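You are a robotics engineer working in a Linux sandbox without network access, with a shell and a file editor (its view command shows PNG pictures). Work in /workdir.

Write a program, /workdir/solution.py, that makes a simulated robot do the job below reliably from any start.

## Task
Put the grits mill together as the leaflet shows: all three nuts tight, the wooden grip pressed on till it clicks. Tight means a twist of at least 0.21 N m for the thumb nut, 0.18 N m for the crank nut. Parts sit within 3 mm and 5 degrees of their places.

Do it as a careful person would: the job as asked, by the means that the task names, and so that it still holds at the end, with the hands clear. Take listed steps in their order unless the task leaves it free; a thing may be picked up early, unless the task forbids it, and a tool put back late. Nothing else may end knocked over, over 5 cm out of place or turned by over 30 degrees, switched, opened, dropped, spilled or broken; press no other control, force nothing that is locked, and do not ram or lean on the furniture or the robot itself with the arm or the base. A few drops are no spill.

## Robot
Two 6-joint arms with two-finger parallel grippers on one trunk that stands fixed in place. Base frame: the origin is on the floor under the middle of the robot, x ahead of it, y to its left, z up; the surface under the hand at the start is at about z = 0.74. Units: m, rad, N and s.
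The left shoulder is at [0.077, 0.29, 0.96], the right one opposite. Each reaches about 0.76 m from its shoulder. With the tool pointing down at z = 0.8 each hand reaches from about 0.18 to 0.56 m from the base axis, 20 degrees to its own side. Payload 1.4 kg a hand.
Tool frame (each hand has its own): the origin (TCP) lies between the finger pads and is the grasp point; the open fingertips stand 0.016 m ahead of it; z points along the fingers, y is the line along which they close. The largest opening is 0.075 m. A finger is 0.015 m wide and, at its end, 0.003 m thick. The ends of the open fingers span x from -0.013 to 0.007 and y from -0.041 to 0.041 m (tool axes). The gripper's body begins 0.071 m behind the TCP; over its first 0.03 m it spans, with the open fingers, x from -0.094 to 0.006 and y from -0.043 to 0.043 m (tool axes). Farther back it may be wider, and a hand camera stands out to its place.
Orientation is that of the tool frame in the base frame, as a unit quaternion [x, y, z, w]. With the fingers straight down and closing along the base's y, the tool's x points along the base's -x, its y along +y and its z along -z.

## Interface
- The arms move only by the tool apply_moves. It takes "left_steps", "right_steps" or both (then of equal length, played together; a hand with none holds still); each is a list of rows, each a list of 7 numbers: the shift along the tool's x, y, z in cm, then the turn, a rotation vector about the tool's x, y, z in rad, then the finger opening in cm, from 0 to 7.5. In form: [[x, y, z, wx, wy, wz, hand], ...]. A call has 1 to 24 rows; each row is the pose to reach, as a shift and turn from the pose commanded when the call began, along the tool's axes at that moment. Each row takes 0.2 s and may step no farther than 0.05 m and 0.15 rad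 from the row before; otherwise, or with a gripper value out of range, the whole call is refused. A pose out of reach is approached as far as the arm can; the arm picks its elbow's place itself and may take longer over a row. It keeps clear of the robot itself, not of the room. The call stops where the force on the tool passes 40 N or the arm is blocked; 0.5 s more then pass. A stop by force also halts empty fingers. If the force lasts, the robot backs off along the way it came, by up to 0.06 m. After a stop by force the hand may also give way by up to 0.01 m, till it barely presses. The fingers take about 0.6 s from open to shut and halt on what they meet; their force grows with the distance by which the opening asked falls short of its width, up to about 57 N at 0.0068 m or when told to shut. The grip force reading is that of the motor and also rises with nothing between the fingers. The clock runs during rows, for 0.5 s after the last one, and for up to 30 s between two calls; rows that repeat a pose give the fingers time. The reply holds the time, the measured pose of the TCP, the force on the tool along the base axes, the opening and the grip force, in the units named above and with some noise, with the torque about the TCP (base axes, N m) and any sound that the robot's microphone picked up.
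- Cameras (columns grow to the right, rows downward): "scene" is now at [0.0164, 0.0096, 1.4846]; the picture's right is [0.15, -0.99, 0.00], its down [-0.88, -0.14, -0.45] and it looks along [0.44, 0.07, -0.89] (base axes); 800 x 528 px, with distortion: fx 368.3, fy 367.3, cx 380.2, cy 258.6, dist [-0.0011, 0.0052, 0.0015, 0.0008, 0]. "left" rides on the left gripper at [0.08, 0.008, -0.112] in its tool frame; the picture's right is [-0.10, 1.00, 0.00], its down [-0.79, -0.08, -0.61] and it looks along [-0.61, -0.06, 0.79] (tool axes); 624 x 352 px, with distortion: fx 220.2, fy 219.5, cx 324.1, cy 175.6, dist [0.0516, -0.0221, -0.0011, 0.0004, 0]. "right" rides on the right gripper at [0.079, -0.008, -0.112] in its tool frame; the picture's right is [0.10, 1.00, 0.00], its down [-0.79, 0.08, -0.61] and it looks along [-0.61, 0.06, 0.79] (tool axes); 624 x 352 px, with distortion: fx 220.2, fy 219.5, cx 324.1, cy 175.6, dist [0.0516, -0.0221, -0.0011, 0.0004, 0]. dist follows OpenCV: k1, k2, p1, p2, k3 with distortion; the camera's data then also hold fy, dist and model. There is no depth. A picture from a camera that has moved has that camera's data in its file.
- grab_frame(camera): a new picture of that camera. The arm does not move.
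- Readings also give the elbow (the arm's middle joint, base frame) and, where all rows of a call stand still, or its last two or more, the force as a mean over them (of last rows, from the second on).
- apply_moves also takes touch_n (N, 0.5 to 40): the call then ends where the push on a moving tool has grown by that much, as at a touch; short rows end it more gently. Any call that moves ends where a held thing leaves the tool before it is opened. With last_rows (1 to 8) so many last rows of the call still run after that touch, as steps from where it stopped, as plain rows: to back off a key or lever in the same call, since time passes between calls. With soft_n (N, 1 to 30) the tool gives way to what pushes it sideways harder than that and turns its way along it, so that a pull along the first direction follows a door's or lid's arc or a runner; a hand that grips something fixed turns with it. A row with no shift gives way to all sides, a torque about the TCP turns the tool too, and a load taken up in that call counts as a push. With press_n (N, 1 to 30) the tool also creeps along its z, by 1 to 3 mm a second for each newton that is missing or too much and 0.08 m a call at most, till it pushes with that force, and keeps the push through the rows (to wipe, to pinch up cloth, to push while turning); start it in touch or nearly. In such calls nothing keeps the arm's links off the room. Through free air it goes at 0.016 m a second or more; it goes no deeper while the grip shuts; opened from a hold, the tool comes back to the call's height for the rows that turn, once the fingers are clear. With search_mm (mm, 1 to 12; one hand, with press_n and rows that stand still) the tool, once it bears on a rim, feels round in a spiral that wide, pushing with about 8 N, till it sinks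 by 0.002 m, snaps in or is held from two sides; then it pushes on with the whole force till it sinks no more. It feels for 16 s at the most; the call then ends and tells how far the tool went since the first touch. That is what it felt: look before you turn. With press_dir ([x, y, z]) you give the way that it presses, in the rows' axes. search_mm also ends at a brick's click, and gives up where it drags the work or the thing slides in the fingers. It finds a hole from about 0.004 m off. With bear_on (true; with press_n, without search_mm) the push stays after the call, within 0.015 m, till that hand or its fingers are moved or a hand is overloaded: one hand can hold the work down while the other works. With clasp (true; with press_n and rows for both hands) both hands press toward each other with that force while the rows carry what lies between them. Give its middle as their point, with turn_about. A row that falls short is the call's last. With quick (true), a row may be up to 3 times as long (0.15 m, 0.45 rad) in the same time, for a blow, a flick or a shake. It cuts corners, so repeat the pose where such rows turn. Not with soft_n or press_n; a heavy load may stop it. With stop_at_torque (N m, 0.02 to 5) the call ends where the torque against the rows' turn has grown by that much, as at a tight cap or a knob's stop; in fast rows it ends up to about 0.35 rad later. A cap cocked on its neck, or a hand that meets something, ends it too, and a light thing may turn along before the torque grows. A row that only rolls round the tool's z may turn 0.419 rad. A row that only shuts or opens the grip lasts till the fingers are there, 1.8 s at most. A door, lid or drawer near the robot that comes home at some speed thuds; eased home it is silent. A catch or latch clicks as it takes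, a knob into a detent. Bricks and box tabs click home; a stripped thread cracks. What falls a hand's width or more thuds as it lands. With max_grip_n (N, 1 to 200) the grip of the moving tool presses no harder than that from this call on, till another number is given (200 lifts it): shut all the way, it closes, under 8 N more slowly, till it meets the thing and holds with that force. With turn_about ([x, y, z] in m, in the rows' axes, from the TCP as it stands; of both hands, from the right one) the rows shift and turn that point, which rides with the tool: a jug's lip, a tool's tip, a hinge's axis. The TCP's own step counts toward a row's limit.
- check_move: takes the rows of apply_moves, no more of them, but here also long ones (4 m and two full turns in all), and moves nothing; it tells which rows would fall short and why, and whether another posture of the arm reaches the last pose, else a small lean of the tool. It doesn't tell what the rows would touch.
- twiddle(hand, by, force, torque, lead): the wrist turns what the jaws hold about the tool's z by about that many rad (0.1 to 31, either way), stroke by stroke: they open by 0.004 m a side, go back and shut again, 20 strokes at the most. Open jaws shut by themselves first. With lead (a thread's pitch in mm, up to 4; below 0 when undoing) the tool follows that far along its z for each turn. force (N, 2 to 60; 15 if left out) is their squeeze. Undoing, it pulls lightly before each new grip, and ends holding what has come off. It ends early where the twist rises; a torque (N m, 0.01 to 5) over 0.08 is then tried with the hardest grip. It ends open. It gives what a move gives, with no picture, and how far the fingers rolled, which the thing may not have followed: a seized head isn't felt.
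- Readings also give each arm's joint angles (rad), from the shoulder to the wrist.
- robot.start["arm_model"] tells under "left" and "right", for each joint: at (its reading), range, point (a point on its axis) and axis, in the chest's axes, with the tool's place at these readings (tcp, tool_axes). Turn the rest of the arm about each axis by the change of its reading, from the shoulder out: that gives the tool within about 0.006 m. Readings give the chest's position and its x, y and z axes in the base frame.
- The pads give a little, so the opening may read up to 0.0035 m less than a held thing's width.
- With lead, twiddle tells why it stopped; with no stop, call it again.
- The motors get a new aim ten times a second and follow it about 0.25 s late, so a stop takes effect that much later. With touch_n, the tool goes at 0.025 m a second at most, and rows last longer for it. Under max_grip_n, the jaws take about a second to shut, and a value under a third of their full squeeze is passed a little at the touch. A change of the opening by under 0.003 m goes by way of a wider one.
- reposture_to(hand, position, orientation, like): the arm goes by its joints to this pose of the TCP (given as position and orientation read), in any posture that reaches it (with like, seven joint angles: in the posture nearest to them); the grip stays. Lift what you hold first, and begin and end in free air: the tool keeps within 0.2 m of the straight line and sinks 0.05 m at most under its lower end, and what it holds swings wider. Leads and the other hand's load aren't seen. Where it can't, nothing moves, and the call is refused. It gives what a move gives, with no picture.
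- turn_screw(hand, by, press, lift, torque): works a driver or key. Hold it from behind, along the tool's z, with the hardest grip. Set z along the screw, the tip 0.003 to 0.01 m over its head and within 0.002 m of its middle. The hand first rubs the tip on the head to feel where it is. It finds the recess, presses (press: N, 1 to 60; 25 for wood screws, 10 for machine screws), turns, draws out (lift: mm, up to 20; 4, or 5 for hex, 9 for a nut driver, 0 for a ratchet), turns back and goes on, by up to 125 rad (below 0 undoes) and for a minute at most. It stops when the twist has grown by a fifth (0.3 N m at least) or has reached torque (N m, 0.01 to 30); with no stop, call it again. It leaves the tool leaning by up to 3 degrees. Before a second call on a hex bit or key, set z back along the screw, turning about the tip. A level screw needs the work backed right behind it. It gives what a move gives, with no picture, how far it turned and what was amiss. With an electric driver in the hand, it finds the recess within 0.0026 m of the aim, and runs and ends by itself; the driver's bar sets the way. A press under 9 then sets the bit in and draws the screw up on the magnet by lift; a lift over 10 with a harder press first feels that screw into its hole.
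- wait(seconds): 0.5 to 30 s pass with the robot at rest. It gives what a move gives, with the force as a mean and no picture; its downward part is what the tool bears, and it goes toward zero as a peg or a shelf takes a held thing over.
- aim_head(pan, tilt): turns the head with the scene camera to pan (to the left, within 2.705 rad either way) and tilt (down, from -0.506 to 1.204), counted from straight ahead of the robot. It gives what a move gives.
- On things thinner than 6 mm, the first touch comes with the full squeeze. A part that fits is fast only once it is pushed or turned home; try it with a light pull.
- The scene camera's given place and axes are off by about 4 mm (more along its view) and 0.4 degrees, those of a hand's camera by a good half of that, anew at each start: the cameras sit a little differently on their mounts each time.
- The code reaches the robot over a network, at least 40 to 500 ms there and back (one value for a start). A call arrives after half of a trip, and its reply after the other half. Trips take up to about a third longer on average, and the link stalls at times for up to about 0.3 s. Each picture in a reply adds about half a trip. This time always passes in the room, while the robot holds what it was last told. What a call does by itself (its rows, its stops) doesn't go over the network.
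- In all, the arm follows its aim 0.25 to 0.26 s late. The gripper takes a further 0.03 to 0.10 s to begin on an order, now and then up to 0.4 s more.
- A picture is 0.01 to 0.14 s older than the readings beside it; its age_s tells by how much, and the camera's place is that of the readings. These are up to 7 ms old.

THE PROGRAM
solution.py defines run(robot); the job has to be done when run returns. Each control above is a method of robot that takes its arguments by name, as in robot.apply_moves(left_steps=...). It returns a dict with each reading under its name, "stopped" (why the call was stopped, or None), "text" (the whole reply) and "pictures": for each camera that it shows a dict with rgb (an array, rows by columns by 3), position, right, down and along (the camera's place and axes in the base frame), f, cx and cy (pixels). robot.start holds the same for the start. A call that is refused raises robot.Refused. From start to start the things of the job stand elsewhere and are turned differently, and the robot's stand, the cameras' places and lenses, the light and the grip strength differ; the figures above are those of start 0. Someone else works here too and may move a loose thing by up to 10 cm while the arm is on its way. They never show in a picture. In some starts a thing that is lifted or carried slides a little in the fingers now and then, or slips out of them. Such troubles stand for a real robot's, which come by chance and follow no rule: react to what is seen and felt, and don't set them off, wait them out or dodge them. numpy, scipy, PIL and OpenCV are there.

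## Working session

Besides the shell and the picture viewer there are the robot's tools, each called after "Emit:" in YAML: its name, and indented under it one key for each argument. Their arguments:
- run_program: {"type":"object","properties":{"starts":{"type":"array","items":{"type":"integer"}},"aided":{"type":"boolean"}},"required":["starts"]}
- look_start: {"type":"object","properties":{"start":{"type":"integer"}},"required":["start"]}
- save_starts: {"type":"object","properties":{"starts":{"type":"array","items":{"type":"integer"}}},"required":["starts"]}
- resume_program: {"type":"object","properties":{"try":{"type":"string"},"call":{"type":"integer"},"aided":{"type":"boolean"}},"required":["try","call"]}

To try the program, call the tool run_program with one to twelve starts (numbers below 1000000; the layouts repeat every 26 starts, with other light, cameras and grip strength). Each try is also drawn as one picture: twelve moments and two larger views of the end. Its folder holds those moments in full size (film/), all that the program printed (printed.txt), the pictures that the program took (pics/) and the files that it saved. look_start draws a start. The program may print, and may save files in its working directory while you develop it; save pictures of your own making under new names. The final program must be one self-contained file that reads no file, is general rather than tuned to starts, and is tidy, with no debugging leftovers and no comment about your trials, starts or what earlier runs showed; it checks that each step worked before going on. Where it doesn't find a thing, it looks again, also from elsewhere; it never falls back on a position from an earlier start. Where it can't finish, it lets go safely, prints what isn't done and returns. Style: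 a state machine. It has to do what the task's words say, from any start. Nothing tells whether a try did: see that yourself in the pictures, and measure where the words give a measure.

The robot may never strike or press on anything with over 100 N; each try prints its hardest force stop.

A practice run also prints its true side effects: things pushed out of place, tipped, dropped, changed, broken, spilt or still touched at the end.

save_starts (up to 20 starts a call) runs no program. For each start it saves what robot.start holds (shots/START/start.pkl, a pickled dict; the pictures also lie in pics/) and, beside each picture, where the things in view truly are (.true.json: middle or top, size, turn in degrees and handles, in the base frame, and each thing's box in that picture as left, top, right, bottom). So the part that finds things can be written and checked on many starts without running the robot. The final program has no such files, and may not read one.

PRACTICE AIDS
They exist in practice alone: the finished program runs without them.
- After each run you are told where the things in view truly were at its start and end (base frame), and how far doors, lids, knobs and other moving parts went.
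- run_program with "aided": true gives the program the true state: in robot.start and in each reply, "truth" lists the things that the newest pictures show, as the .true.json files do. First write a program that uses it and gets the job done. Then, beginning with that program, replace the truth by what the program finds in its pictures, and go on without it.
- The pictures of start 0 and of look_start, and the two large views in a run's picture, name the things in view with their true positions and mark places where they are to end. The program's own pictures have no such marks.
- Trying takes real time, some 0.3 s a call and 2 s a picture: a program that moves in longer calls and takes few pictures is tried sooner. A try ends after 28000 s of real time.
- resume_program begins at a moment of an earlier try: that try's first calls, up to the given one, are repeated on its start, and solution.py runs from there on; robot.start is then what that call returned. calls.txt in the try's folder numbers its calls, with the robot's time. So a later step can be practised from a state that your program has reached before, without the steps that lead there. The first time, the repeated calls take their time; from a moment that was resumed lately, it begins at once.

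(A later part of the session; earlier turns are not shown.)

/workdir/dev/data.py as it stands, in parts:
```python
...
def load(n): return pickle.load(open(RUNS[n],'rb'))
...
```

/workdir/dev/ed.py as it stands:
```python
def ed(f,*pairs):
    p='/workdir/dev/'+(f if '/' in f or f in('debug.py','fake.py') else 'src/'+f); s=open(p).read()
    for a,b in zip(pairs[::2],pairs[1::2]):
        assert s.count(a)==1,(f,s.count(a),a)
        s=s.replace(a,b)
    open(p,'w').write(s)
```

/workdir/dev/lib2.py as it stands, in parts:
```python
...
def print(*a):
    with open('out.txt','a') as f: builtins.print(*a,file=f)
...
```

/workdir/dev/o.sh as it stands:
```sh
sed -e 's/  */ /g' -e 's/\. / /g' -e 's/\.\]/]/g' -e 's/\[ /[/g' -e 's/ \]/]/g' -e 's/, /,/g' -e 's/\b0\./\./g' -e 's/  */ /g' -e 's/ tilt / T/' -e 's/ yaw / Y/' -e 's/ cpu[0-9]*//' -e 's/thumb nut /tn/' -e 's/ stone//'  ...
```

Emit:
run_program:
  starts: [28,29,30,31,33,34,35,38,41,42,44,46]
  aided: true

```text
start 28: the program ran to its end; ended at 698 s after 304 calls; force stops 0; side effects: none; picture: runs/018_start28/film.png
truly, at the start (base frame, m): grits mill base middle [0.486, -0.007, 0.789], turned 108.0 degrees; meal pan middle [0.462, 0.404, 0.761], turned 22.0 degrees; bed stone middle [0.24, 0.364, 0.765], turned -48.0 degrees; mill spindle middle [0.499, 0.245, 0.821], turned -79.0 degrees; runner stone middle [0.265, 0.218, 0.767], turned 69.0 degrees; stone case middle [0.558, -0.354, 0.778], turned -23.0 degrees; hopper middle [0.277, -0.048, 0.767], turned -104.0 degrees; mill crank middle [0.29, -0.163, 0.764], turned -31.0 degrees; thumb nut middle [0.202, -0.384, 0.747], turned 45.0 degrees; thumb nut middle [0.277, -0.356, 0.757], turned -29.0 degrees; crank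 nut middle [0.368, -0.376, 0.758], turned 127.0 degrees; crank grip middle [0.494, -0.224, 0.77], turned 157.0 degrees; white board middle [0.405, -0.287, 0.745], turned -94.0 degrees; white board middle [0.416, 0.311, 0.76], turned -79.0 degrees
truly, at the end (base frame, m): grits mill base middle [0.376, 0.03, 0.789], turned 103.0 degrees; meal pan middle [0.462, 0.404, 0.761], turned 22.0 degrees; bed stone middle [0.24, 0.364, 0.765], turned -48.0 degrees; mill spindle middle [0.499, 0.245, 0.821], turned -79.0 degrees; runner stone middle [0.265, 0.218, 0.767], turned 69.0 degrees; stone case middle [0.558, -0.354, 0.778], turned -23.0 degrees; hopper middle [0.341, -0.508, 0.767], turned 165.0 degrees; mill crank middle [0.29, -0.163, 0.764], turned -31.0 degrees; thumb nut middle [0.202, -0.384, 0.747], turned 45.0 degrees; thumb nut middle [0.277, -0.356, 0.757], turned -29.0 degrees; crank nut middle [0.368, -0.376, 0.758], turned 127.0 degrees; crank grip middle [0.494, -0.224, 0.77], turned 157.0 degrees; white board middle [0.405, -0.287, 0.745], turned -94.0 degrees; white board middle [0.416, 0.311, 0.76], turned -79.0 degrees
t698 Not done: pan, bed stone, spindle, runner stone, case, thumb nut 1, th

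start 29: the program ran to its end; ended at 1722 s after 848 calls; force stops 0; side effects: mill grip is still touched; picture: runs/018_start29/film.png
truly, at the start (base frame, m): grits mill base middle [0.527, 0.118, 0.789], turned 75.0 degrees; meal pan middle [0.52, 0.533, 0.761], turned -117.0 degrees; bed stone middle [0.273, 0.533, 0.765], turned 64.0 degrees; mill spindle middle [0.482, 0.335, 0.821], turned -96.0 degrees; runner stone middle [0.306, 0.321, 0.769], turned -60.0 degrees; stone case middle [0.591, -0.211, 0.779], turned -11.0 degrees; hopper middle [0.283, 0.056, 0.767], turned 22.0 degrees; mill crank middle [0.391, -0.251, 0.764], turned 98.0 degrees; thumb nut middle [0.266, -0.315, 0.747], turned 84.0 degrees; thumb nut middle [0.441, -0.063, 0.747], turned -11.0 degrees; crank nut middle [0.532, -0.082, 0.758], turned 175.0 degrees; crank grip middle [0.381, -0.348, 0.76], turned -117.0 degrees; white board middle [0.421, 0.421, 0.76], turned -96.0 degrees; white board middle [0.445, -0.205, 0.745], turned -90.0 degrees
truly, at the end (base frame, m): grits mill base middle [0.411, 0.078, 0.789], turned 78.0 degrees; meal pan middle [0.411, 0.077, 0.765], turned 142.0 degrees; mill spindle middle [0.409, 0.076, 0.832], turned -153.0 degrees; runner stone middle [0.409, 0.077, 0.813], turned -154.0 degrees; stone case middle [0.411, 0.077, 0.809], turned 78.0 degrees; hopper middle [0.41, 0.077, 0.853], turned 41.0 degrees; mill crank middle [0.37, 0.055, 0.896], turned -152.0 degrees; thumb nut middle [0.395, 0.001, 0.835], turned 158.0 degrees; thumb nut middle [0.427, 0.154, 0.835], turned 79.0 degrees; crank nut middle [0.406, 0.075, 0.904], turned -180.0 degrees; crank grip middle [0.33, 0.034, 0.909], turned -73.0 degrees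; white board middle [0.445, -0.205, 0.745], turned -90.0 degrees; white board middle [0.421, 0.421, 0.76], turned -96.0 degrees
t1722 thumb nut 1: it sits oddly in the fingers | thumb nut 1: it sits oddly in the fingers | grip: it does not click | grip: it does not click | grip: it does not click | debug stop

start 30: the program ran to its end; ended at 1732 s after 859 calls; force stops 0; side effects: none; picture: runs/018_start30/film.png
truly, at the start (base frame, m): grits mill base middle [0.46, 0.167, 0.789], turned 3.0 degrees; meal pan middle [0.585, 0.45, 0.761], turned -53.0 degrees; bed stone middle [0.377, 0.574, 0.764], turned -103.0 degrees; mill spindle middle [0.494, 0.331, 0.821], turned -98.0 degrees; runner stone middle [0.4, 0.43, 0.769], turned -151.0 degrees; stone case middle [0.586, -0.202, 0.779], turned -78.0 degrees; hopper middle [0.412, -0.076, 0.777], turned -99.0 degrees; mill crank middle [0.448, -0.239, 0.764], turned -117.0 degrees; thumb nut middle [0.323, 0.081, 0.747], turned -83.0 degrees; thumb nut middle [0.37, 0.013, 0.747], turned -158.0 degrees; crank nut middle [0.374, -0.369, 0.748], turned 115.0 degrees; crank grip middle [0.308, -0.355, 0.752], turned -19.0 degrees; white board middle [0.435, 0.42, 0.76], turned -98.0 degrees; white board middle [0.449, -0.198, 0.745], turned -89.0 degrees
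truly, at the end (base frame, m): grits mill base middle [0.391, 0.095, 0.789], turned 7.0 degrees; meal pan middle [0.391, 0.095, 0.765], turned -120.0 degrees; mill spindle middle [0.39, 0.094, 0.832], turned -146.0 degrees; runner stone middle [0.39, 0.095, 0.813], turned 150.0 degrees; stone case middle [0.391, 0.095, 0.809], turned 7.0 degrees; hopper middle [0.39, 0.095, 0.853], turned -46.0 degrees; mill crank middle [0.36, 0.066, 0.899], turned -138.0 degrees; thumb nut middle [0.313, 0.086, 0.835], turned -109.0 degrees; thumb nut middle [0.468, 0.104, 0.835], turned 124.0 degrees; crank nut middle [0.39, 0.093, 0.904], turned -169.0 degrees; crank grip middle [0.308, -0.355, 0.752], turned -19.0 degrees; white board middle [0.449, -0.198, 0.745], turned -89.0 degrees; white board middle [0.435, 0.42, 0.76], turned -98.0 degrees
t1732 thumb nut 1: it is not where it was | grip: no grasp brings the grip on | grip: no grasp brings the grip on | grip: no grasp brings the grip on | grip: no grasp brings the grip on | debug stop

start 31: the program ran to its end; ended at 609 s after 294 calls; force stops 0; side effects: none; picture: runs/018_start31/film.png
truly, at the start (base frame, m): grits mill base middle [0.492, -0.003, 0.789], turned 180.0 degrees; meal pan middle [0.547, 0.444, 0.761], turned 161.0 degrees; bed stone middle [0.295, 0.37, 0.767], turned -125.0 degrees; mill spindle middle [0.54, 0.282, 0.821], turned -71.0 degrees; runner stone middle [0.41, 0.23, 0.769], turned 162.0 degrees; stone case middle [0.568, -0.297, 0.779], turned 96.0 degrees; hopper middle [0.315, -0.076, 0.767], turned 137.0 degrees; mill crank middle [0.494, -0.122, 0.762], turned 16.0 degrees; thumb nut middle [0.258, -0.248, 0.747], turned 4.0 degrees; thumb nut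 middle [0.319, -0.19, 0.757], turned 14.0 degrees; crank nut middle [0.321, -0.434, 0.748], turned 114.0 degrees; crank grip middle [0.303, -0.28, 0.77], turned 159.0 degrees; white board middle [0.445, -0.255, 0.745], turned -90.0 degrees; white board middle [0.448, 0.335, 0.76], turned -71.0 degrees
truly, at the end (base frame, m): grits mill base middle [0.4, 0.056, 0.789], turned 169.0 degrees; meal pan middle [0.547, 0.444, 0.761], turned 161.0 degrees; bed stone middle [0.295, 0.37, 0.767], turned -125.0 degrees; mill spindle middle [0.54, 0.282, 0.821], turned -71.0 degrees; runner stone middle [0.41, 0.23, 0.769], turned 162.0 degrees; stone case middle [0.568, -0.297, 0.779], turned 96.0 degrees; hopper middle [0.418, -0.257, 0.777], turned 106.0 degrees; mill crank middle [0.494, -0.122, 0.762], turned 16.0 degrees; thumb nut middle [0.258, -0.248, 0.747], turned 4.0 degrees; thumb nut middle [0.319, -0.19, 0.757], turned 14.0 degrees; crank nut middle [0.321, -0.434, 0.748], turned 114.0 degrees; crank grip middle [0.303, -0.28, 0.77], turned 159.0 degrees; white board middle [0.448, 0.335, 0.76], turned -71.0 degrees; white board middle [0.445, -0.255, 0.745], turned -90.0 degrees
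t609 base: the right arm stopped: stopped in row 19 (right hand): the held  | base: the base is not where it was | Not done: pan, bed stone, spindle, runner stone, case, thumb nut 1, th

start 33: the program ran to its end; ended at 1779 s after 957 calls; force stops 0; side effects: mill grip is still touched; picture: runs/018_start33/film.png
truly, at the start (base frame, m): grits mill base middle [0.537, 0.069, 0.789], turned -29.0 degrees; meal pan middle [0.612, 0.434, 0.761], turned 23.0 degrees; bed stone middle [0.334, 0.483, 0.765], turned -115.0 degrees; mill spindle middle [0.544, 0.301, 0.821], turned -97.0 degrees; runner stone middle [0.321, 0.318, 0.769], turned -123.0 degrees; stone case middle [0.612, -0.256, 0.777], turned -17.0 degrees; hopper middle [0.317, -0.233, 0.777], turned 72.0 degrees; mill crank middle [0.38, -0.381, 0.754], turned 70.0 degrees; thumb nut middle [0.359, -0.137, 0.757], turned 16.0 degrees; thumb nut middle [0.263, -0.075, 0.747], turned -34.0 degrees; crank nut middle [0.384, 0.049, 0.748], turned 4.0 degrees; crank grip middle [0.296, -0.379, 0.76], turned -62.0 degrees; white board middle [0.445, -0.205, 0.745], turned -90.0 degrees; white board middle [0.484, 0.389, 0.76], turned -97.0 degrees
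truly, at the end (base frame, m): grits mill base middle [0.382, 0.072, 0.789], turned -21.0 degrees; meal pan middle [0.383, 0.072, 0.765], turned -57.0 degrees; mill spindle middle [0.383, 0.069, 0.832], turned -89.0 degrees; runner stone middle [0.383, 0.07, 0.814], turned -151.0 degrees; stone case middle [0.383, 0.072, 0.809], turned -21.0 degrees; hopper middle [0.383, 0.072, 0.853], turned 69.0 degrees; mill crank middle [0.388, 0.025, 0.896], turned -84.0 degrees; thumb nut middle [0.455, 0.044, 0.835], turned 43.0 degrees; thumb nut middle [0.309, 0.099, 0.835], turned -27.0 degrees; crank nut middle [0.384, 0.066, 0.904], turned 72.0 degrees; crank grip middle [0.393, -0.019, 0.909], turned 18.0 degrees; white board middle [0.445, -0.205, 0.745], turned -90.0 degrees; white board middle [0.484, 0.389, 0.76], turned -97.0 degrees; leaflet middle [0.814, 0.069, 0.873], turned -100.0 degrees
t1779 base: the left arm stopped: stopped in row 21 (left hand): the held th | crank: it does not go on | grip: it does not click | grip: it does not click | grip: it does not click | debug stop

start 34: the program ran to its end; ended at 1233 s after 600 calls; force stops 0; side effects: none; picture: runs/018_start34/film.png
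truly, at the start (base frame, m): grits mill base middle [0.6, 0.067, 0.789], turned -69.0 degrees; meal pan middle [0.637, 0.446, 0.76], turned -140.0 degrees; bed stone middle [0.448, 0.429, 0.767], turned 145.0 degrees; mill spindle middle [0.546, 0.288, 0.821], turned -96.0 degrees; runner stone middle [0.389, 0.29, 0.769], turned 119.0 degrees; stone case middle [0.68, -0.305, 0.775], turned 13.0 degrees; hopper middle [0.4, 0.049, 0.767], turned 11.0 degrees; mill crank middle [0.384, -0.204, 0.764], turned -7.0 degrees; thumb nut middle [0.519, -0.189, 0.757], turned 54.0 degrees; thumb nut middle [0.338, -0.341, 0.752], turned -40.0 degrees; crank nut middle [0.517, -0.118, 0.758], turned 68.0 degrees; crank grip middle [0.368, -0.049, 0.76], turned -94.0 degrees; white board middle [0.484, 0.374, 0.76], turned -96.0 degrees; white board middle [0.509, -0.237, 0.745], turned -98.0 degrees
truly, at the end (base frame, m): grits mill base middle [0.416, 0.074, 0.789], turned -66.0 degrees; meal pan middle [0.417, 0.075, 0.765], turned -178.0 degrees; mill spindle middle [0.416, 0.075, 0.831], turned -126.0 degrees; runner stone middle [0.416, 0.075, 0.813], turned 114.0 degrees; stone case middle [0.416, 0.075, 0.809], turned 114.0 degrees; hopper middle [0.415, 0.075, 0.853], turned 16.0 degrees; mill crank middle [0.343, -0.227, 0.755], turned -64.0 degrees; thumb nut middle [0.384, 0.146, 0.835], turned 87.0 degrees; thumb nut middle [0.448, 0.003, 0.835], turned 83.0 degrees; crank nut middle [0.517, -0.118, 0.758], turned 68.0 degrees; crank grip middle [0.336, -0.129, 0.76], turned -94.0 degrees; white board middle [0.509, -0.237, 0.745], turned -98.0 degrees; white board middle [0.484, 0.374, 0.76], turned -96.0 degrees
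t1233 crank: the fingers do not have it | crank: the right arm stopped: stopped in row 1 (right hand): the held  | crank: no grasp brings the crank on | crank: no grasp brings the crank on | crank: no grasp brings the crank on | debug stop

start 35: the program ran to its end; ended at 762 s after 364 calls; force stops 0; side effects: none; picture: runs/018_start35/film.png
truly, at the start (base frame, m): grits mill base middle [0.574, 0.024, 0.789], turned -117.0 degrees; meal pan middle [0.561, 0.426, 0.761], turned -82.0 degrees; bed stone middle [0.383, 0.403, 0.767], turned -173.0 degrees; mill spindle middle [0.571, 0.263, 0.821], turned -86.0 degrees; runner stone middle [0.465, 0.24, 0.769], turned -145.0 degrees; stone case middle [0.62, -0.239, 0.779], turned -115.0 degrees; hopper middle [0.369, 0.081, 0.767], turned -164.0 degrees; mill crank middle [0.494, -0.41, 0.76], turned 138.0 degrees; thumb nut middle [0.464, -0.269, 0.757], turned 24.0 degrees; thumb nut middle [0.403, -0.274, 0.757], turned -95.0 degrees; crank nut middle [0.404, -0.068, 0.748], turned -7.0 degrees; crank grip middle [0.413, -0.397, 0.76], turned -128.0 degrees; white board middle [0.495, -0.255, 0.745], turned -90.0 degrees; white board middle [0.496, 0.339, 0.76], turned -86.0 degrees
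truly, at the end (base frame, m): grits mill base middle [0.417, 0.058, 0.789], turned -122.0 degrees; meal pan middle [0.561, 0.426, 0.761], turned -82.0 degrees; bed stone middle [0.383, 0.403, 0.767], turned -173.0 degrees; mill spindle middle [0.571, 0.263, 0.821], turned -86.0 degrees; runner stone middle [0.465, 0.24, 0.769], turned -145.0 degrees; stone case middle [0.62, -0.239, 0.779], turned -115.0 degrees; hopper middle [0.343, 0.516, 0.767], turned -88.0 degrees; mill crank middle [0.494, -0.41, 0.76], turned 138.0 degrees; thumb nut middle [0.464, -0.269, 0.757], turned 24.0 degrees; thumb nut middle [0.403, -0.274, 0.757], turned -95.0 degrees; crank nut middle [0.377, 0.289, 0.758], turned 85.0 degrees; crank grip middle [0.413, -0.397, 0.76], turned -128.0 degrees
t762 crank nut: the fingers met something | crank nut: the fingers met something | Not done: pan, bed stone, spindle, runner stone, case, thumb nut 1, th

start 38: the program ran to its end; ended at 528 s after 282 calls; force stops 0; side effects: none; picture: runs/018_start38/film.png
truly, at the start (base frame, m): grits mill base middle [0.408, -0.045, 0.789], turned 178.0 degrees; meal pan middle [0.652, 0.285, 0.758], turned 96.0 degrees; bed stone middle [0.37, 0.429, 0.764], turned 169.0 degrees; mill spindle middle [0.54, 0.189, 0.821], turned -95.0 degrees; runner stone middle [0.339, 0.211, 0.769], turned -98.0 degrees; stone case middle [0.614, -0.395, 0.779], turned 82.0 degrees; hopper middle [0.588, -0.034, 0.767], turned -28.0 degrees; mill crank middle [0.421, -0.182, 0.754], turned -174.0 degrees; thumb nut middle [0.329, -0.236, 0.754], turned 86.0 degrees; thumb nut middle [0.393, -0.531, 0.747], turned 153.0 degrees; crank nut middle [0.338, -0.494, 0.748], turned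 138.0 degrees; crank grip middle [0.457, -0.364, 0.77], turned 102.0 degrees; white board middle [0.498, -0.364, 0.745], turned -94.0 degrees; white board middle [0.477, 0.275, 0.76], turned -95.0 degrees
truly, at the end (base frame, m): grits mill base middle [0.408, -0.045, 0.789], turned 178.0 degrees; meal pan middle [0.652, 0.285, 0.758], turned 96.0 degrees; bed stone middle [0.37, 0.429, 0.764], turned 169.0 degrees; mill spindle middle [0.54, 0.189, 0.821], turned -95.0 degrees; runner stone middle [0.339, 0.211, 0.769], turned -98.0 degrees; stone case middle [0.614, -0.395, 0.779], turned 82.0 degrees; hopper middle [0.588, -0.034, 0.767], turned -28.0 degrees; mill crank middle [0.421, -0.182, 0.754], turned -174.0 degrees; thumb nut middle [0.329, -0.236, 0.754], turned 86.0 degrees; thumb nut middle [0.393, -0.531, 0.747], turned 153.0 degrees; crank nut middle [0.338, -0.494, 0.748], turned 138.0 degrees; crank grip middle [0.457, -0.364, 0.77], turned 102.0 degrees; white board middle [0.498, -0.364, 0.745], turned -94.0 degrees; white board middle [0.477, 0.275, 0.76], turned -95.0 degrees
t528 Not done: pan, bed stone, spindle, runner stone, case, thumb nut 1, th

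start 41: the program ran to its end; ended at 613 s after 319 calls; force stops 0; side effects: none; picture: runs/018_start41/film.png
truly, at the start (base frame, m): grits mill base middle [0.399, 0.16, 0.789], turned 172.0 degrees; meal pan middle [0.588, 0.474, 0.761], turned -76.0 degrees; bed stone middle [0.386, 0.522, 0.767], turned -164.0 degrees; mill spindle middle [0.563, 0.372, 0.821], turned -79.0 degrees; runner stone middle [0.628, 0.297, 0.764], turned 63.0 degrees; stone case middle [0.586, -0.146, 0.779], turned 106.0 degrees; hopper middle [0.427, -0.316, 0.767], turned 4.0 degrees; mill crank middle [0.632, 0.124, 0.754], turned 33.0 degrees; thumb nut middle [0.434, -0.011, 0.749], turned -73.0 degrees; thumb nut middle [0.307, -0.18, 0.751], turned -124.0 degrees; crank nut middle [0.573, 0.051, 0.748], turned -156.0 degrees; crank grip middle [0.375, -0.138, 0.77], turned -175.0 degrees; white board middle [0.479, 0.437, 0.76], turned -79.0 degrees; white board middle [0.464, -0.145, 0.745], turned -85.0 degrees
truly, at the end (base frame, m): grits mill base middle [0.388, 0.114, 0.789], turned 177.0 degrees; meal pan middle [0.588, 0.474, 0.761], turned -76.0 degrees; bed stone middle [0.386, 0.522, 0.767], turned -164.0 degrees; mill spindle middle [0.563, 0.372, 0.821], turned -79.0 degrees; runner stone middle [0.628, 0.297, 0.764], turned 63.0 degrees; stone case middle [0.586, -0.146, 0.779], turned 106.0 degrees; hopper middle [0.427, -0.316, 0.767], turned 4.0 degrees; mill crank middle [0.632, 0.124, 0.754], turned 33.0 degrees; thumb nut middle [0.417, 0.348, 0.757], turned -118.0 degrees; thumb nut middle [0.307, -0.18, 0.751], turned -124.0 degrees; crank nut middle [0.573, 0.051, 0.748], turned -156.0 degrees; crank grip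 middle [0.375, -0.138, 0.77], turned -175.0 degrees; white board middle [0.479, 0.437, 0.76], turned -79.0 degrees
t613 pan: the fingers met something | Not done: pan, bed stone, spindle, runner stone, case, thumb nut 1, th

start 42: the program ran to its end; ended at 1786 s after 793 calls; force stops 0; side effects: mill spindle is still touched; mill crank is still touched; picture: runs/018_start42/film.png
truly, at the start (base frame, m): grits mill base middle [0.494, -0.062, 0.789], turned 57.0 degrees; meal pan middle [0.488, 0.349, 0.761], turned 21.0 degrees; bed stone middle [0.313, 0.383, 0.767], turned 74.0 degrees; mill spindle middle [0.45, 0.173, 0.821], turned -97.0 degrees; runner stone middle [0.232, 0.043, 0.759], turned 57.0 degrees; stone case middle [0.507, -0.448, 0.779], turned 57.0 degrees; hopper middle [0.29, -0.154, 0.767], turned 45.0 degrees; mill crank middle [0.251, -0.364, 0.764], turned 129.0 degrees; thumb nut middle [0.372, -0.495, 0.747], turned 42.0 degrees; thumb nut middle [0.293, -0.502, 0.747], turned -157.0 degrees; crank nut middle [0.199, -0.466, 0.748], turned 7.0 degrees; crank grip middle [0.368, -0.349, 0.77], turned -47.0 degrees; white board middle [0.395, -0.355, 0.745], turned -90.0 degrees; white board middle [0.39, 0.261, 0.76], turned -97.0 degrees
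truly, at the end (base frame, m): grits mill base middle [0.411, -0.067, 0.789], turned 53.0 degrees; meal pan middle [0.412, -0.068, 0.765], turned -95.0 degrees; mill spindle middle [0.412, -0.068, 0.832], turned 102.0 degrees; runner stone middle [0.412, -0.068, 0.813], turned -136.0 degrees; stone case middle [0.412, -0.067, 0.809], turned 53.0 degrees; hopper middle [0.411, -0.067, 0.853], turned -45.0 degrees; mill crank middle [0.405, -0.027, 0.895], turned 102.0 degrees; thumb nut middle [0.364, -0.13, 0.835], turned 90.0 degrees; thumb nut middle [0.458, -0.005, 0.835], turned -62.0 degrees; crank nut middle [0.394, -0.065, 0.859], turned 47.0 degrees; crank grip middle [0.368, -0.349, 0.77], turned -47.0 degrees; white board middle [0.39, 0.261, 0.76], turned -97.0 degrees; white board middle [0.395, -0.355, 0.745], turned -90.0 degrees; leaflet middle [0.757, -0.029, 0.873], turned -93.0 degrees
t1786 spindle: it sits oddly in the fingers | crank nut: no grasp brings the crank nut on | crank nut: the fingers do not have it | crank nut: the fingers do not have it | crank nut: the fingers do not have it | debug stop

start 44: the program ran to its end; ended at 1726 s after 754 calls; force stops 0; side effects: mill crank is still touched; picture: runs/018_start44/film.png
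truly, at the start (base frame, m): grits mill base middle [0.505, 0.046, 0.789], turned 155.0 degrees; meal pan middle [0.537, 0.447, 0.759], turned -39.0 degrees; bed stone middle [0.359, 0.425, 0.767], turned 161.0 degrees; mill spindle middle [0.521, 0.223, 0.821], turned -96.0 degrees; runner stone middle [0.325, 0.234, 0.769], turned -73.0 degrees; stone case middle [0.575, -0.309, 0.779], turned 90.0 degrees; hopper middle [0.3, 0.08, 0.767], turned 74.0 degrees; mill crank middle [0.408, -0.355, 0.764], turned 89.0 degrees; thumb nut middle [0.268, -0.284, 0.747], turned -38.0 degrees; thumb nut middle [0.426, -0.122, 0.752], turned -18.0 degrees; crank nut middle [0.507, -0.179, 0.758], turned 73.0 degrees; crank grip middle [0.356, -0.098, 0.76], turned 4.0 degrees; white board middle [0.445, -0.255, 0.745], turned -90.0 degrees; white board middle [0.459, 0.309, 0.76], turned -96.0 degrees
truly, at the end (base frame, m): grits mill base middle [0.409, 0.064, 0.794], turned 156.0 degrees; meal pan middle [0.409, 0.062, 0.77], turned -97.0 degrees; mill spindle middle [0.412, 0.069, 0.836], turned -121.0 degrees; runner stone middle [0.411, 0.067, 0.818], turned -62.0 degrees; stone case middle [0.41, 0.066, 0.814], turned 156.0 degrees; hopper middle [0.412, 0.07, 0.858], turned 101.0 degrees; mill crank middle [0.409, 0.037, 0.912], turned -102.0 degrees; thumb nut middle [0.339, 0.099, 0.84], turned 37.0 degrees; thumb nut middle [0.482, 0.036, 0.84], turned -51.0 degrees; crank nut middle [0.507, -0.179, 0.758], turned 73.0 degrees; crank grip middle [0.356, -0.098, 0.76], turned 4.0 degrees; white board middle [0.445, -0.255, 0.745], turned -90.0 degrees; white board middle [0.46, 0.309, 0.76], turned -96.0 degrees; leaflet middle [0.798, 0.026, 0.873],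 turned -73.0 degrees
t1726 hopper: it is not where it was | base: the left arm stopped: stopped in row 1 (left hand): the held thi | thumb nut 1: the right arm stopped: stopped in row 7 (right hand): the | crank: the right arm does not reach that far | crank: the right arm does not reach that far | debug stop

start 46: the program ran to its end; ended at 506 s after 284 calls; force stops 0; side effects: none; picture: runs/018_start46/film.png
truly, at the start (base frame, m): grits mill base middle [0.388, 0.13, 0.789], turned 83.0 degrees; meal pan middle [0.466, 0.523, 0.761], turned 2.0 degrees; bed stone middle [0.302, 0.553, 0.765], turned -77.0 degrees; mill spindle middle [0.447, 0.323, 0.821], turned -95.0 degrees; runner stone middle [0.246, 0.354, 0.769], turned 114.0 degrees; stone case middle [0.49, -0.259, 0.779], turned 33.0 degrees; hopper middle [0.291, -0.358, 0.771], turned 45.0 degrees; mill crank middle [0.247, 0.029, 0.754], turned 86.0 degrees; thumb nut middle [0.404, -0.137, 0.757], turned -115.0 degrees; thumb nut middle [0.275, -0.182, 0.75], turned 67.0 degrees; crank nut middle [0.336, -0.078, 0.758], turned -16.0 degrees; crank grip middle [0.205, -0.095, 0.76], turned 121.0 degrees; white board middle [0.436, -0.183, 0.745], turned -85.0 degrees; white board middle [0.384, 0.409, 0.76], turned -95.0 degrees
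truly, at the end (base frame, m): grits mill base middle [0.377, 0.113, 0.789], turned 84.0 degrees; meal pan middle [0.466, 0.523, 0.761], turned 2.0 degrees; bed stone middle [0.302, 0.553, 0.765], turned -77.0 degrees; mill spindle middle [0.447, 0.323, 0.821], turned -95.0 degrees; runner stone middle [0.246, 0.354, 0.769], turned 114.0 degrees; stone case middle [0.49, -0.259, 0.779], turned 33.0 degrees; hopper middle [0.291, -0.358, 0.771], turned 45.0 degrees; mill crank middle [0.247, 0.029, 0.754], turned 86.0 degrees; thumb nut middle [0.404, -0.137, 0.757], turned -115.0 degrees; thumb nut middle [0.275, -0.182, 0.75], turned 67.0 degrees; crank nut middle [0.336, -0.078, 0.758], turned -16.0 degrees; crank grip middle [0.205, -0.095, 0.76], turned 121.0 degrees; white board middle [0.384, 0.409, 0.76], turned -95.0 degrees; white board middle [0.436, -0.183, 0.745], turned -85.0 degrees
t506 Not done: pan, bed stone, spindle, runner stone, case, thumb nut 1, th
```

```bash
cd /workdir; dev/o.sh 018_start38 130 | sed -n '18,42p'; dev/o.sh 018_start46 130 | tail -8
```

```text
 rec 7 s runner True e[-2 1 0] T0/0 Y0/-98
 rec 7 s hopper True e[-1 2 -0] T0/0 Y0/-28
 rec 7 s pan True e[-6 1 3] T9/7 Y-0/96
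 rec 7 s bed True e[-1 2 0] T10/9 Y-0/169
 rec 7 s crank True e[-1 -0 0] T0/0 Y-174/-174
 rec 7 s tn1 True e[-1 -1 1] T0/0 Y0/153
 rec 7 s tn2 True e[-0 1 -0] T90/90 Y-107/86
 rec 7 s grip True e[-1 -1 0] T0/0 Y0/102
 rec 7 s crank nut True e[-1 -2 -0] T0/0 Y-0/138
 rec 7 s spindle True e[-3 2 1] T0/0 Y-94/-95
#7 t10 CALIBRATE base
 look 11 l bae71 e[1 2 -1] T0/0 Y-1/178
 look 13 l bae64 e[1 2 -1] T0/0 Y-1/178
 look 19 r bae74 e[0 2 -1] T0/0 Y-1/178
 look 21 r bae68 e[0 2 -0] T0/0 Y-1/178
#21 t53 CHOOSE base
#24 t60 DRAW_BASE base
 drag left .26 [-2 -2]
 look 28 l bae65 e[0 1 -0] T0/0 Y-2/178
 hold base 26.1 53.9 [-2.5 -.2 -1 -.4 -7.1 -2.4] e[0 1 -0] T0/0 Y-2/178
 push [-8.3 -7.2 -.7] [12.7 11.7 2] [15 12.1 3.2] e[0 1 -0] T0/0 Y-2/178
 released e[1 1 -3] T0/0 Y-1/178
 look 37 l bae67 e[1 2 -1] T0/0 Y-2/178
#37 t82 CHOOSE base
#40 t89 DRAW_BASE base
 look 272 l bae69 e[0 0 -2] T0/0 Y84/84
 hold base 25.9 59.8 [.3 -.8 -.4 4 .5 -2.7] e[0 0 -2] T0/0 Y84/84
 push [-6 -9.2 -.1] [9.8 19.3 .7] [16.9 21.7 2.7] e[0 0 -2] T0/0 Y84/84
 released e[3 2 -3] T0/0 Y85/84
 look 281 l bae68 e[0 0 -2] T0/0 Y84/84
#281 t498 CHOOSE base
 released e[0 0 -2] T0/0 Y84/84
>>> Not done: pan,bed,spindle,runner stone,case,tn1,thumb nut 2,hopper,crank,crank nut,grip
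```

```bash
cd /workdir; dev/o.sh 018_start29 150 | awk '/PICK crank$/{f=1} f' | grep -v " mill " | head -90
```

```text
#579 t1196 PICK crank
 plan right .26 True [41.1 8.1 88.6]
 look 581 r crk75 e[-0 3 0] T0/0 Y98/98
 hold crank 11.2 55.9 [-.6 -.2 .2 -3.7 .1 1.1] e[1 3 0] T0/0 Y98/98
#585 t1210 INSERT crank
 look 588 r bae70 crk61 est[-39.2 -0 180.4] true[-39.6 -1.3 179] T1/1 Y-103/-103
 lower .168 est[-41.2 .6 167.4] true[-42.2 1.3 166] T1/1 Y-103/-103
 look 591 r bae71 crk64 est[-41.5 1.9 166.6] true[-42.2 1.3 166] T1/1 Y-103/-103
 land .163 [0 0] est[-39.9 -.2 155.3] true[-40 .7 156] T2/1 Y-103/-103
 passed True est[-39.9 -.2 155.3] true[-40 .7 156] T2/1 Y-103/-103
 lower .161 est[-41.5 -1 160.1] true[-41.8 -.7 159] T1/1 Y-103/-103
 look 597 r bae69 crk62 est[-41.1 .5 160] true[-41.8 -.7 159] T1/1 Y-103/-103
 land .156 [0 0] est[-41.4 -.2 155.5] true[-41 .5 157] T1/1 Y-103/-103
 passed False est[-39.6 -1.3 153.3] true[-39 .9 154] T0/1 Y-103/-103
 look 604 r bae70 crk61 est[-40.6 7 160] true[-41.3 6.6 159] T1/1 Y-111/-111
 land .156 [0 0] est[-39.2 6.1 153.7] true[-40.1 5.8 155] T1/1 Y-111/-111
 passed False est[-39.5 5.6 153.1] true[-39.3 7 154] T1/1 Y-112/-112
 look 612 r bae71 crk59 est[-39.3 12.9 159.9] true[-39.4 12.1 159] T1/1 Y-120/-120
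 land .156 [0 0] est[-38.9 10.8 151] true[-39.4 12.1 151] T2/2 Y-120/-120
 passed True est[-38.9 10.8 151] true[-39.4 12.1 151] T2/2 Y-120/-120
 lower .144 est[-38 11.2 146.5] true[-38.4 12.3 146] T1/1 Y-120/-120
#617 t1264 LET_GO crank
 released est[-38.6 11.7 146.7] true[-40.6 12.8 144] T1/3 Y-120/-121
#620 t1268 CHECK crank
 look 621 r bae76 crk51 rue34 est[-38.9 13.1 146.3] true[-40.6 12.8 144] T0/3 Y-121/-121
#621 t1268 CHOOSE crank
#624 t1277 FIND crank nut
 look 628 r bae51 e[-1 5 -0] T0/0 Y-0/175
 rec 628 r crank nut True e[1 4 -2] T2/0 Y-0/175
#628 t1285 PICK crank nut
 plan right .62 True [41.1 8 89.6]
 look 630 r bae60 crt86 e[1 4 -1] T3/0 Y-0/175
 hold crank nut 24.5 56.7 [-.5 .8 -1 .2 -2.1 -2.2] e[1 4 -1] T3/1 Y-0/175
#634 t1297 INSERT crank nut
 look 636 r bae61 rue43 crt86 est[1.4 -1.4 191.6] true[1.4 -1.7 191] T2/3 Y77/-138
 lower .168 est[-1.5 .1 169.3] true[-2.2 .6 169] T0/2 Y77/-138
 look 639 r bae63 crt84 est[-1.5 1 169.5] true[-2.2 .6 169] T0/2 Y77/-138
 land .163 [0 0] est[-.9 -.3 162] true[-2.2 .6 162] T1/1 Y77/-138
 look 645 r bae41 crk38 crt72 est[-2.1 1.6 163] true[-2.4 1.5 162] T1/1 Y77/-139
 passed True est[-2.1 1.6 163] true[-2.4 1.5 162] T1/1 Y77/-139
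 turn 646 -1.05 False Mz .05 F [-1.8 -2.1 .2] w .0245 est[-.7 1.7 162.3] true[-2.6 2.5 162] T1/1 Y17/162 -132.0
#646 t1319 LET_GO crank nut
 released est[-1.2 1.1 162.3] true[-2.6 2.5 162] T0/1 Y17/162
#649 t1323 CHECK crank nut
 look 650 r bae76 th243 crt75 spe44 crk21 est[-1.6 1.1 161.9] true[-2.6 2.5 162] T1/1 Y17/162
#650 t1323 HOLD_CRANK crank nut
 stroke left .26 -2.88
 crank_hold right 1.3 .0
 look 653 r crt72 spe24 est[-2.4 2.5 162.9] true[-2.6 2.5 162] T1/1 Y17/162
 hold crank 7.2 55.8 [-1.3 -1.3 -0 2.6 .1 -1.1] est[-39.9 21.1 137.6] true[-38.1 20.5 141] T4/8 Y-135/-132
#656 t1340 SCREW crank nut
 stroke left .11 -2.88
 look 660 l bae63 crt57 crk34 spe32 rue30 bee17 est[-1.4 1.2 162.9] true[-1.2 .8 162] T1/0 Y17/162
 hold crank nut 24.9 55.8 [.1 -.1 1.2 .5 -1.4 1.7] est[-1.2 1.2 162.9] true[-1 -.2 162] T1/0 Y17/162
 turn 665 -2.88 False Mz .09 F [2.2 0 1.1] w .0249 est[-1.2 1.2 162.9] true[-.8 -1.2 162] T1/1 Y17/-2 -132.0
 turn 670 -2.88 False Mz .05 F [2 -1 -.3] w .0252 est[-1.2 1.2 162.9] true[-0 0 161] T1/0 Y17/-165 -132.0
 turn 675 -2.88 False Mz .07 F [1.5 .5 -.2] w .0248 est[-1.2 1.2 162.9] true[.2 -1 161] T1/0 Y17/31 -133.0
 turn 680 -2.88 False Mz .08 F [2 -.3 0] w .0248 est[-1.2 1.2 162.9] true[-0 0 160] T1/0 Y17/-133 -133.0
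 turn 685 -2.88 False Mz .07 F [1.9 .1 .5] w .0247 est[-1.2 1.2 162.9] true[.2 -1 159] T1/0 Y17/63 -133.0
 turn 690 -2.88 False Mz .0 F [1 -.8 .6] w .0249 est[-1.2 1.2 162.9] true[.2 -1 159] T1/0 Y17/-100 -133.0
 turn 695 -2.88 False Mz .12 F [3.2 -1.6 1.1] w .025 est[-1.2 1.2 162.9] true[-1 -.2 158] T1/0 Y17/97 -134.0
 turn 700 -2.88 False Mz .12 F [2.4 -1.7 .7] w .0248 est[-1.2 1.2 162.9] true[-1 -.2 158] T1/0 Y17/-67 -136.0
 turn 705 -2.88 False Mz .15 F [2.4 -1.8 1.1] w .0247 est[-1.2 1.2 162.9] true[-0 0 157] T1/0 Y17/129 -136.0
 turn 710 -2.88 False Mz .14 F [1.1 -1.4 1.8] w .0244 est[-1.2 1.2 162.9] true[-0 0 157] T1/0 Y17/-34 -138.0
 ! 714 stopped in row 21 (left hand): the torque grew by the amount asked; the commanded pose is now the measured one
 turn 714 -2.88 True Mz -.05 F [-.1 2.7 -1.1] w .0247 est[-1.2 1.2 162.9] true[-2 -.4 156] T1/1 Y17/-169 -140.0
 turn 719 -.6 False Mz .4 F [-2.9 -.1 .3] w .0247 est[-1.2 1.2 162.9] true[-2 -.4 156] T1/1 Y17/166 -144.0
 released est[-.7 .1 156.6] true[-3.1 .4 156] T0/1 Y17/180
 released est[-.7 .1 156.6] true[-3.1 .4 156] T0/1 Y17/-179
#726 t1508 CHECK crank nut
 look 727 l bae61 crt68 spe36 rue34 bee8 crk21 est[-2.1 .7 155.4] true[-3.1 .4 156] T1/1 Y17/-179
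#727 t1508 CHOOSE crank nut
#732 t1525 FIND grip
 look 735 r bae59 e[-1 4 0] T0/0 Y-0/-117
 rec 735 r grip True e[1 3 1] T1/0 Y-0/-117
#735 t1530 PICK grip
 plan right .26 True [34 2.6 88.6]
 look 737 r bae75 grp68 e[1 2 1] T1/0 Y-0/-117
 hold grip 24.2 55.6 [-.2 -.1 -.4 -2.1 -2.3 1.6] e[1 3 -0] T1/0 Y-0/-117
#741 t1541 INSERT grip
 look 743 r bae72 crk38 grp69 est[-68.4 61.3 183.3] true[-67 60.4 183.5] T9/7 Y52/-64
 lower .179 est[-71 62.9 172.5] true[-70.4 61.7 172.5] T7/4 Y52/-65
 look 746 r bae72 crk44 grp69 est[-71.8 62.4 173.3] true[-70.4 61.7 172.5] T7/4 Y52/-64
 land .174 [0 0] est[-69 65.3 169.2] true[-67.1 65.5 169.5] T7/4 Y52/-64
 passed False est[-69.1 66.9 168.3] true[-66.5 67.6 169.5] T9/6 Y52/-65
 look 753 r bae71 grp71 est[-69.2 65.6 172.1] true[-67.9 64.3 171.5] T7/4 Y52/-65
 land .174 [1.5 0] est[-67.3 67.8 169] true[-65.7 68.8 168.5] T7/4 Y52/-65
 passed False est[-67.2 68.1 169.7] true[-64.8 69 169.5] T9/5 Y51/-66
 look 758 r bae70 grp72 est[-67 70.1 169.8] true[-64.8 69 169.5] T9/5 Y51/-66
 land .174 [.8 1.3] est[-67.3 68.4 168.1] true[-66.3 66.7 168.5] T7/3 Y51/-66
```

```bash
cd /workdir; dev/o.sh 018_start29 150 | awk '/PRESS grip$/{f=1} f' | grep -v " mill " | head -9;  dev/o.sh 018_start33 150 | awk '/INSERT grip$/{f=1} f' | grep -v " mill " | head -16; cat > dev/tr.py <<'P'
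import sys,pickle,numpy as np
run=sys.argv[1]; a,b,st=map(int,sys.argv[2:5]); names=sys.argv[5:]
log=pickle.load(open(f'/workdir/runs/{run}/log.pkl','rb')); last=None
off=int(open(f'/workdir/runs/{run}/out.txt').read().split('#')[1].split()[0])
for i in range(max(a-off,0),min(b-off,len(log)),st):
    c,k,e=log[i]; s=' | '.join(f"{t['name'][-6:]} {(np.array(t['centre'])*1000).round().astype(int)} T{t['tilt']} Y{t['yaw']:.0f}" for t in e.get('truth') or [] if t['name'] in names)
    if s and s!=last: print(i+off,round(e.get('t',0)),s); last=s
P
python dev/tr.py 018_start29 617 760 9 "mill crank" "mill spindle"; grep -n "^#" runs/018_start30/out.txt | grep -i "crank" | tr '\n' ' '
```

```text
#773 t1595 PRESS grip
 ! 775 heard: snap
 push (0,0,-6) [-.7 -.9 8.5] [.7 .4 1.4] est[-62.6 68.8 149.4] true[-60.2 66.9 150.5] T8/4 Y50/-67
 push (0,0,-12) [-2.2 -1.2 12.8] [.7 .3 .7] est[-62.7 68.7 148.6] true[-60.4 67.9 149.5] T8/4 Y50/-67
 push (0,0,-18) [-.7 -.1 18.3] [-1 -.3 -.8] est[-63.7 70.4 147.1] true[-60.4 67.9 148.5] T7/5 Y50/-67
 push (0,0,-24) [-2.2 -.6 21] [-1.7 -1.7 -1.8] est[-65.4 70.8 146.1] true[-60.6 68.9 148.5] T7/5 Y50/-67
 push (0,0,-30) [-.3 .2 23.9] [-3.4 -3.1 -4.2] est[-67.2 72.2 143.6] true[-61.6 68.7 147.5] T6/5 Y50/-67
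>>> grip: it does not click
#779 t1604 RECOVER grip
#893 t1676 INSERT grip
 look 896 r th236 grp69 bae66 rue22 est[-40.1 73.2 178.1] true[-41.3 74.1 178.5] T9/8 Y39/6
 lower .179 est[-40.6 79.7 170.2] true[-40.7 80.8 171.5] T8/7 Y39/7
 look 899 r grp70 bae68 th233 est[-39.5 79.7 171.1] true[-40.7 80.8 171.5] T8/7 Y39/7
 land .174 [0 0] est[-41.1 79.3 159.2] true[-41.2 79.5 161.5] T7/7 Y39/7
 passed True est[-41.1 79.3 159.2] true[-41.2 79.5 161.5] T7/7 Y39/7
#901 t1691 PRESS grip
 ! 903 heard: snap
 push (0,0,-6) [-1.2 -.4 8.5] [-1.8 -2.1 2.7] est[-40.2 79.8 148.2] true[-42.5 80.1 150.5] T7/7 Y39/6
 push (0,0,-12) [-2.4 -2.1 12.6] [-.3 -2.9 2.4] est[-41.9 80.2 147.9] true[-42.9 81 149.5] T7/6 Y39/6
 push (0,0,-18) [-.5 -1.1 20] [-1.6 -4 .3] est[-41 81.7 145.7] true[-42.9 81 148.5] T7/6 Y39/6
 push (0,0,-24) [-1.4 -2.7 24.8] [-1.9 -3.6 -3.2] est[-40.5 81.7 142.1] true[-43.8 80.7 148.5] T6/6 Y39/6
 push (0,0,-30) [.9 -2 26.3] [-4.2 -5.7 -4.3] est[-39 84.5 141.1] true[-43.2 81.9 148.5] T6/6 Y39/6
>>> grip: it does not click
#907 t1700 RECOVER grip
 ! 908 heard: pop
617 1264 pindle [411  78 832] T0 Y-126 |  crank [391  43 900] T1 Y-120
626 1283 pindle [411  77 832] T1 Y-126 |  crank [390  41 898] T3 Y-121
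644 1315 pindle [410  77 832] T1 Y-124 |  crank [386  42 895] T9 Y-124
653 0 pindle [410  77 832] T1 Y-132 |  crank [381  45 895] T9 Y-132
662 1354 pindle [411  77 831] T0 Y-132 |  crank [383  46 895] T8 Y-132
671 1375 pindle [411  78 831] T0 Y-132 |  crank [383  47 895] T8 Y-132
680 1397 pindle [411  78 831] T0 Y-133 |  crank [383  47 895] T8 Y-133
689 1420 pindle [411  78 831] T0 Y-133 |  crank [384  47 895] T8 Y-133
698 1440 pindle [411  78 831] T0 Y-134 |  crank [383  48 895] T8 Y-134
707 1466 pindle [411  78 831] T0 Y-137 |  crank [382  49 897] T4 Y-136
716 1491 pindle [411  77 832] T1 Y-143 |  crank [379  50 899] T2 Y-140
725 1506 pindle [411  77 832] T1 Y-152 |  crank [377  52 899] T1 Y-144
752 1560 pindle [410  76 832] T2 Y-153 |  crank [374  52 898] T3 Y-146
382:#648 t1268 cpu105 FIND crank 385:#652 t1274 cpu106 PICK crank 389:#658 t1286 cpu107 INSERT crank 423:#701 t1352 cpu113 LET_GO crank 425:#704 t1356 cpu113 CHECK crank 427:#705 t1356 cpu114 CHOOSE crank 428:#708 t1364 cpu114 FIND crank nut 431:#711 t1369 cpu115 PICK crank nut 435:#717 t1380 cpu115 INSERT crank nut 452:#738 t1419 cpu122 LET_GO crank nut 454:#741 t1422 cpu122 CHECK crank nut 456:#742 t1422 cpu125 HOLD_CRANK crank nut 464:#752 t1441 cpu129 HOLD_CRANK crank nut 469:#758 t1456 cpu132 SCREW crank nut 490:#832 t1622 cpu133 CHECK crank nut 492:#833 t1622 cpu135 CHOOSE crank nut 
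```

```bash
cd /workdir; cat > dev/nutlog.py <<'P'
import sys,pickle,numpy as np
run=sys.argv[1]; a,b=map(int,sys.argv[2:4])
log=pickle.load(open(f'/workdir/runs/{run}/log.pkl','rb'))
off=int(open(f'/workdir/runs/{run}/out.txt').read().split('#')[1].split()[0])
for i in range(a-off,b-off):
    c,k,e=log[i]; T={t['name']:t for t in e.get('truth') or []}
    if 'left_torque' not in e: continue
    y=lambda n:T[n]['yaw'] if n in T else np.nan
    h='left' if 'left_steps' in k or k.get('hand')=='left' else 'right'
    print(i+off,c[:5],h[0],len(k.get(h+'_steps',[])),'w',e[h+'_grip_width'],'Mz',e[h+'_torque'][2],'nut-sp',(y('crank nut')-y('mill spindle')+180)%360-180,'sp-cr',(y('mill spindle')-y('mill crank')+30)%60-30,'cr',y('mill crank'),T.get('mill crank',{}).get('tilt'),'STOP'*bool(e['stopped']))
P
python dev/nutlog.py 018_start29 709 726; echo; python dev/nutlog.py 018_start30 815 832; cat runs/018_start30/*.txt | grep -i "went\|moving\|joint" | head -3 | cut -c1-300; ls runs/018_start30
```

```text
709 apply l 21 w 0.0244 Mz 0.13 nut-sp 119.0 sp-cr 0.0 cr -138.0 3 
710 apply l 4 w 0.0244 Mz 0.14 nut-sp 105.0 sp-cr -1.0 cr -138.0 3 
711 apply l 2 w 0.0357 Mz 0.0 nut-sp 105.0 sp-cr -1.0 cr -138.0 3 
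712 apply l 12 w 0.0357 Mz -0.04 nut-sp 105.0 sp-cr -1.0 cr -138.0 3 
713 apply l 2 w 0.0247 Mz -0.07 nut-sp 105.0 sp-cr -1.0 cr -138.0 3 
714 apply l 21 w 0.0247 Mz -0.05 nut-sp -25.0 sp-cr -4.0 cr -140.0 1 STOP
715 apply l 2 w 0.0358 Mz -0.06 nut-sp -25.0 sp-cr -3.0 cr -140.0 2 
716 repos l 0 w 0.0358 Mz 0.0 nut-sp -25.0 sp-cr -3.0 cr -140.0 2 
717 apply l 10 w 0.0358 Mz -0.03 nut-sp -25.0 sp-cr -3.0 cr -140.0 2 
718 apply l 2 w 0.0247 Mz -0.03 nut-sp -25.0 sp-cr -3.0 cr -140.0 2 
719 apply l 14 w 0.0247 Mz 0.4 nut-sp -27.0 sp-cr -23.0 cr -144.0 1 
720 apply l 2 w 0.0247 Mz 0.11 nut-sp -27.0 sp-cr -23.0 cr -144.0 1 
721 apply l 2 w 0.0395 Mz -0.01 nut-sp -27.0 sp-cr -18.0 cr -144.0 1 
722 apply l 6 w 0.0395 Mz -0.01 nut-sp -26.0 sp-cr -11.0 cr -143.0 1 
723 repos r 0 w 0.007 Mz 0.02 nut-sp -26.0 sp-cr -10.0 cr -143.0 1 
724 apply r 2 w 0.007 Mz 0.01 nut-sp -27.0 sp-cr -9.0 cr -143.0 1 
725 apply r 2 w 0.0221 Mz 0.0 nut-sp -27.0 sp-cr -8.0 cr -144.0 1 

815 apply l 21 w 0.0245 Mz 0.13 nut-sp 123.0 sp-cr -1.0 cr -129.0 3 
816 apply l 4 w 0.0245 Mz 0.1 nut-sp 108.0 sp-cr -1.0 cr -130.0 3 
817 apply l 2 w 0.0357 Mz 0.01 nut-sp 108.0 sp-cr -1.0 cr -130.0 3 
818 apply l 12 w 0.0357 Mz -0.03 nut-sp 107.0 sp-cr 0.0 cr -130.0 3 
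819 apply l 2 w 0.025 Mz -0.01 nut-sp 108.0 sp-cr -1.0 cr -130.0 3 
820 apply l 21 w 0.025 Mz -0.05 nut-sp -21.0 sp-cr -10.0 cr -132.0 1 STOP
821 apply l 2 w 0.0358 Mz -0.03 nut-sp -20.0 sp-cr -9.0 cr -132.0 1 
822 repos l 0 w 0.0358 Mz 0.05 nut-sp -21.0 sp-cr -8.0 cr -132.0 1 
823 apply l 11 w 0.0358 Mz -0.03 nut-sp -20.0 sp-cr -8.0 cr -132.0 1 
824 apply l 2 w 0.0249 Mz -0.04 nut-sp -20.0 sp-cr -7.0 cr -133.0 1 
825 apply l 14 w 0.0248 Mz 0.4 nut-sp -24.0 sp-cr -23.0 cr -137.0 1 
826 apply l 2 w 0.0248 Mz 0.13 nut-sp -24.0 sp-cr -23.0 cr -137.0 1 
827 apply l 2 w 0.0399 Mz 0.02 nut-sp -24.0 sp-cr -19.0 cr -137.0 1 
828 apply l 6 w 0.0399 Mz -0.03 nut-sp -23.0 sp-cr -11.0 cr -137.0 1 
829 repos r 0 w 0.007 Mz 0.04 nut-sp -24.0 sp-cr -9.0 cr -137.0 1 
830 apply r 2 w 0.007 Mz 0.01 nut-sp -23.0 sp-cr -9.0 cr -137.0 1 
831 apply r 2 w 0.0219 Mz -0.01 nut-sp -23.0 sp-cr -8.0 cr -138.0 1 
calls.txt
cks.pkl
film
film.png
log.pkl
out.txt
pics
printed.txt
solution.py
```

```bash
cd /workdir; for s in 28 29 30 31 33 34 35 41 42 44; do echo "== $s"; dev/o.sh 018_start$s 100 | grep -E "^ drag|^ push \[|held th" | head -5 | sed 's/ e\[.*Y/ Y/' | tr '\n' ';'; echo; done; grep -h "held th" runs/018_start31/out.txt | head -1
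```

```text
== 28
 drag right .38 [-15 5]; push [-10.5 3.4 -0] [18.3 -5.2 -3.1] [38.3 -10.6 3.8] Y108/104; drag right .26 [-4 2]; push [-9.7 5.2 .2] [16.5 -8.1 -1.9] [25.2 -11.3 2.2] Y104/103; drag right .26 [-3 2];
== 29
 drag left .26 [-15 -5]; push [-10.4 -3.4 -.2] [17.4 6.5 -3.5] [33.1 6.5 3.4] Y75/77; drag left .26 [-4 -1]; push [-10.8 -2.3 -.3] [17.9 4.9 -.1] [25.1 3.6 1.6] Y77/78;
== 30
 drag left .26 [-10 -9]; push [-8.3 -7.2 -.1] [14.3 12.4 3.6] [35.8 20.2 4.8] Y3/5; drag left .26 [-3 -3]; push [-7.9 -7.7 -.3] [14.6 12.3 0] [22.8 18.2 3.3] Y5/6; drag left .26 [-3 -3];
== 31
 drag right .38 [-12 8]; ! 54 stopped in row 19 (right hand): the held thing left the tool; the commanded pose is now the me;>>> base: the right arm stopped: stopped in row 19 (right hand): the held thing left the tool; the c; drag right .38 [-12 8]; drag right .38 [-11 6];
== 33
 drag left .5 [-18 -0]; ! 55 stopped in row 21 (left hand): the held thing left the tool; the commanded pose is now the mea;>>> base: the left arm stopped: stopped in row 21 (left hand): the held thing left the tool; the com; drag left .26 [-8 -0]; push [-11 0 -.4] [17.1 0 -2.8] [21 -.8 2.7] Y158/-21;
== 34
 drag left .62 [-21 -0]; push [-11 -.1 -.1] [15.5 -.4 -.3] [13.5 2.5 -1.1] Y111/-66; ! 578 stopped in row 1 (right hand): the held thing left the tool; the commanded pose is now the me;>>> crank: the right arm stopped: stopped in row 1 (right hand): the held thing left the tool; the c;
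== 35
 drag right .74 [-18 5]; push [-10.6 2.9 -0] [19.3 -3.5 -3] [27.6 -12 2.6] Y63/-123; drag left .26 [-4 1]; push [-10.7 2.7 -.2] [17.8 -2.9 -4.5] [22.1 -.8 .2] Y57/-121; drag right .26 [-3 -0];
== 41
 drag left .26 [-1 -7]; push [-1.4 -10.9 -.1] [.4 21.6 4.6] [5.8 45.1 3] Y172/172; drag left .26 [-1 -7]; push [-1.5 -10.9 -0] [.6 21.9 8.4] [6.8 47 4.1] Y172/172; drag left .26 [-1 -5];
== 42
 drag right .26 [-12 -1]; push [-11 -.9 .1] [18.2 .2 -.2] [27.1 5.5 1] Y58/53;
== 44
 drag left .38 [-13 2]; push [-10.9 1.4 -.1] [17.3 -2.3 -5.9] [28.9 -2.2 2.2] Y155/160; ! 70 stopped in row 1 (left hand): the held thing left the tool; the commanded pose is now the meas;>>> base: the left arm stopped: stopped in row 1 (left hand): the held thing left the tool; the comm; drag right .26 [-5 1];
  ! 54 stopped in row 19 (right hand): the held thing left the tool; the commanded pose is now the measured one
```

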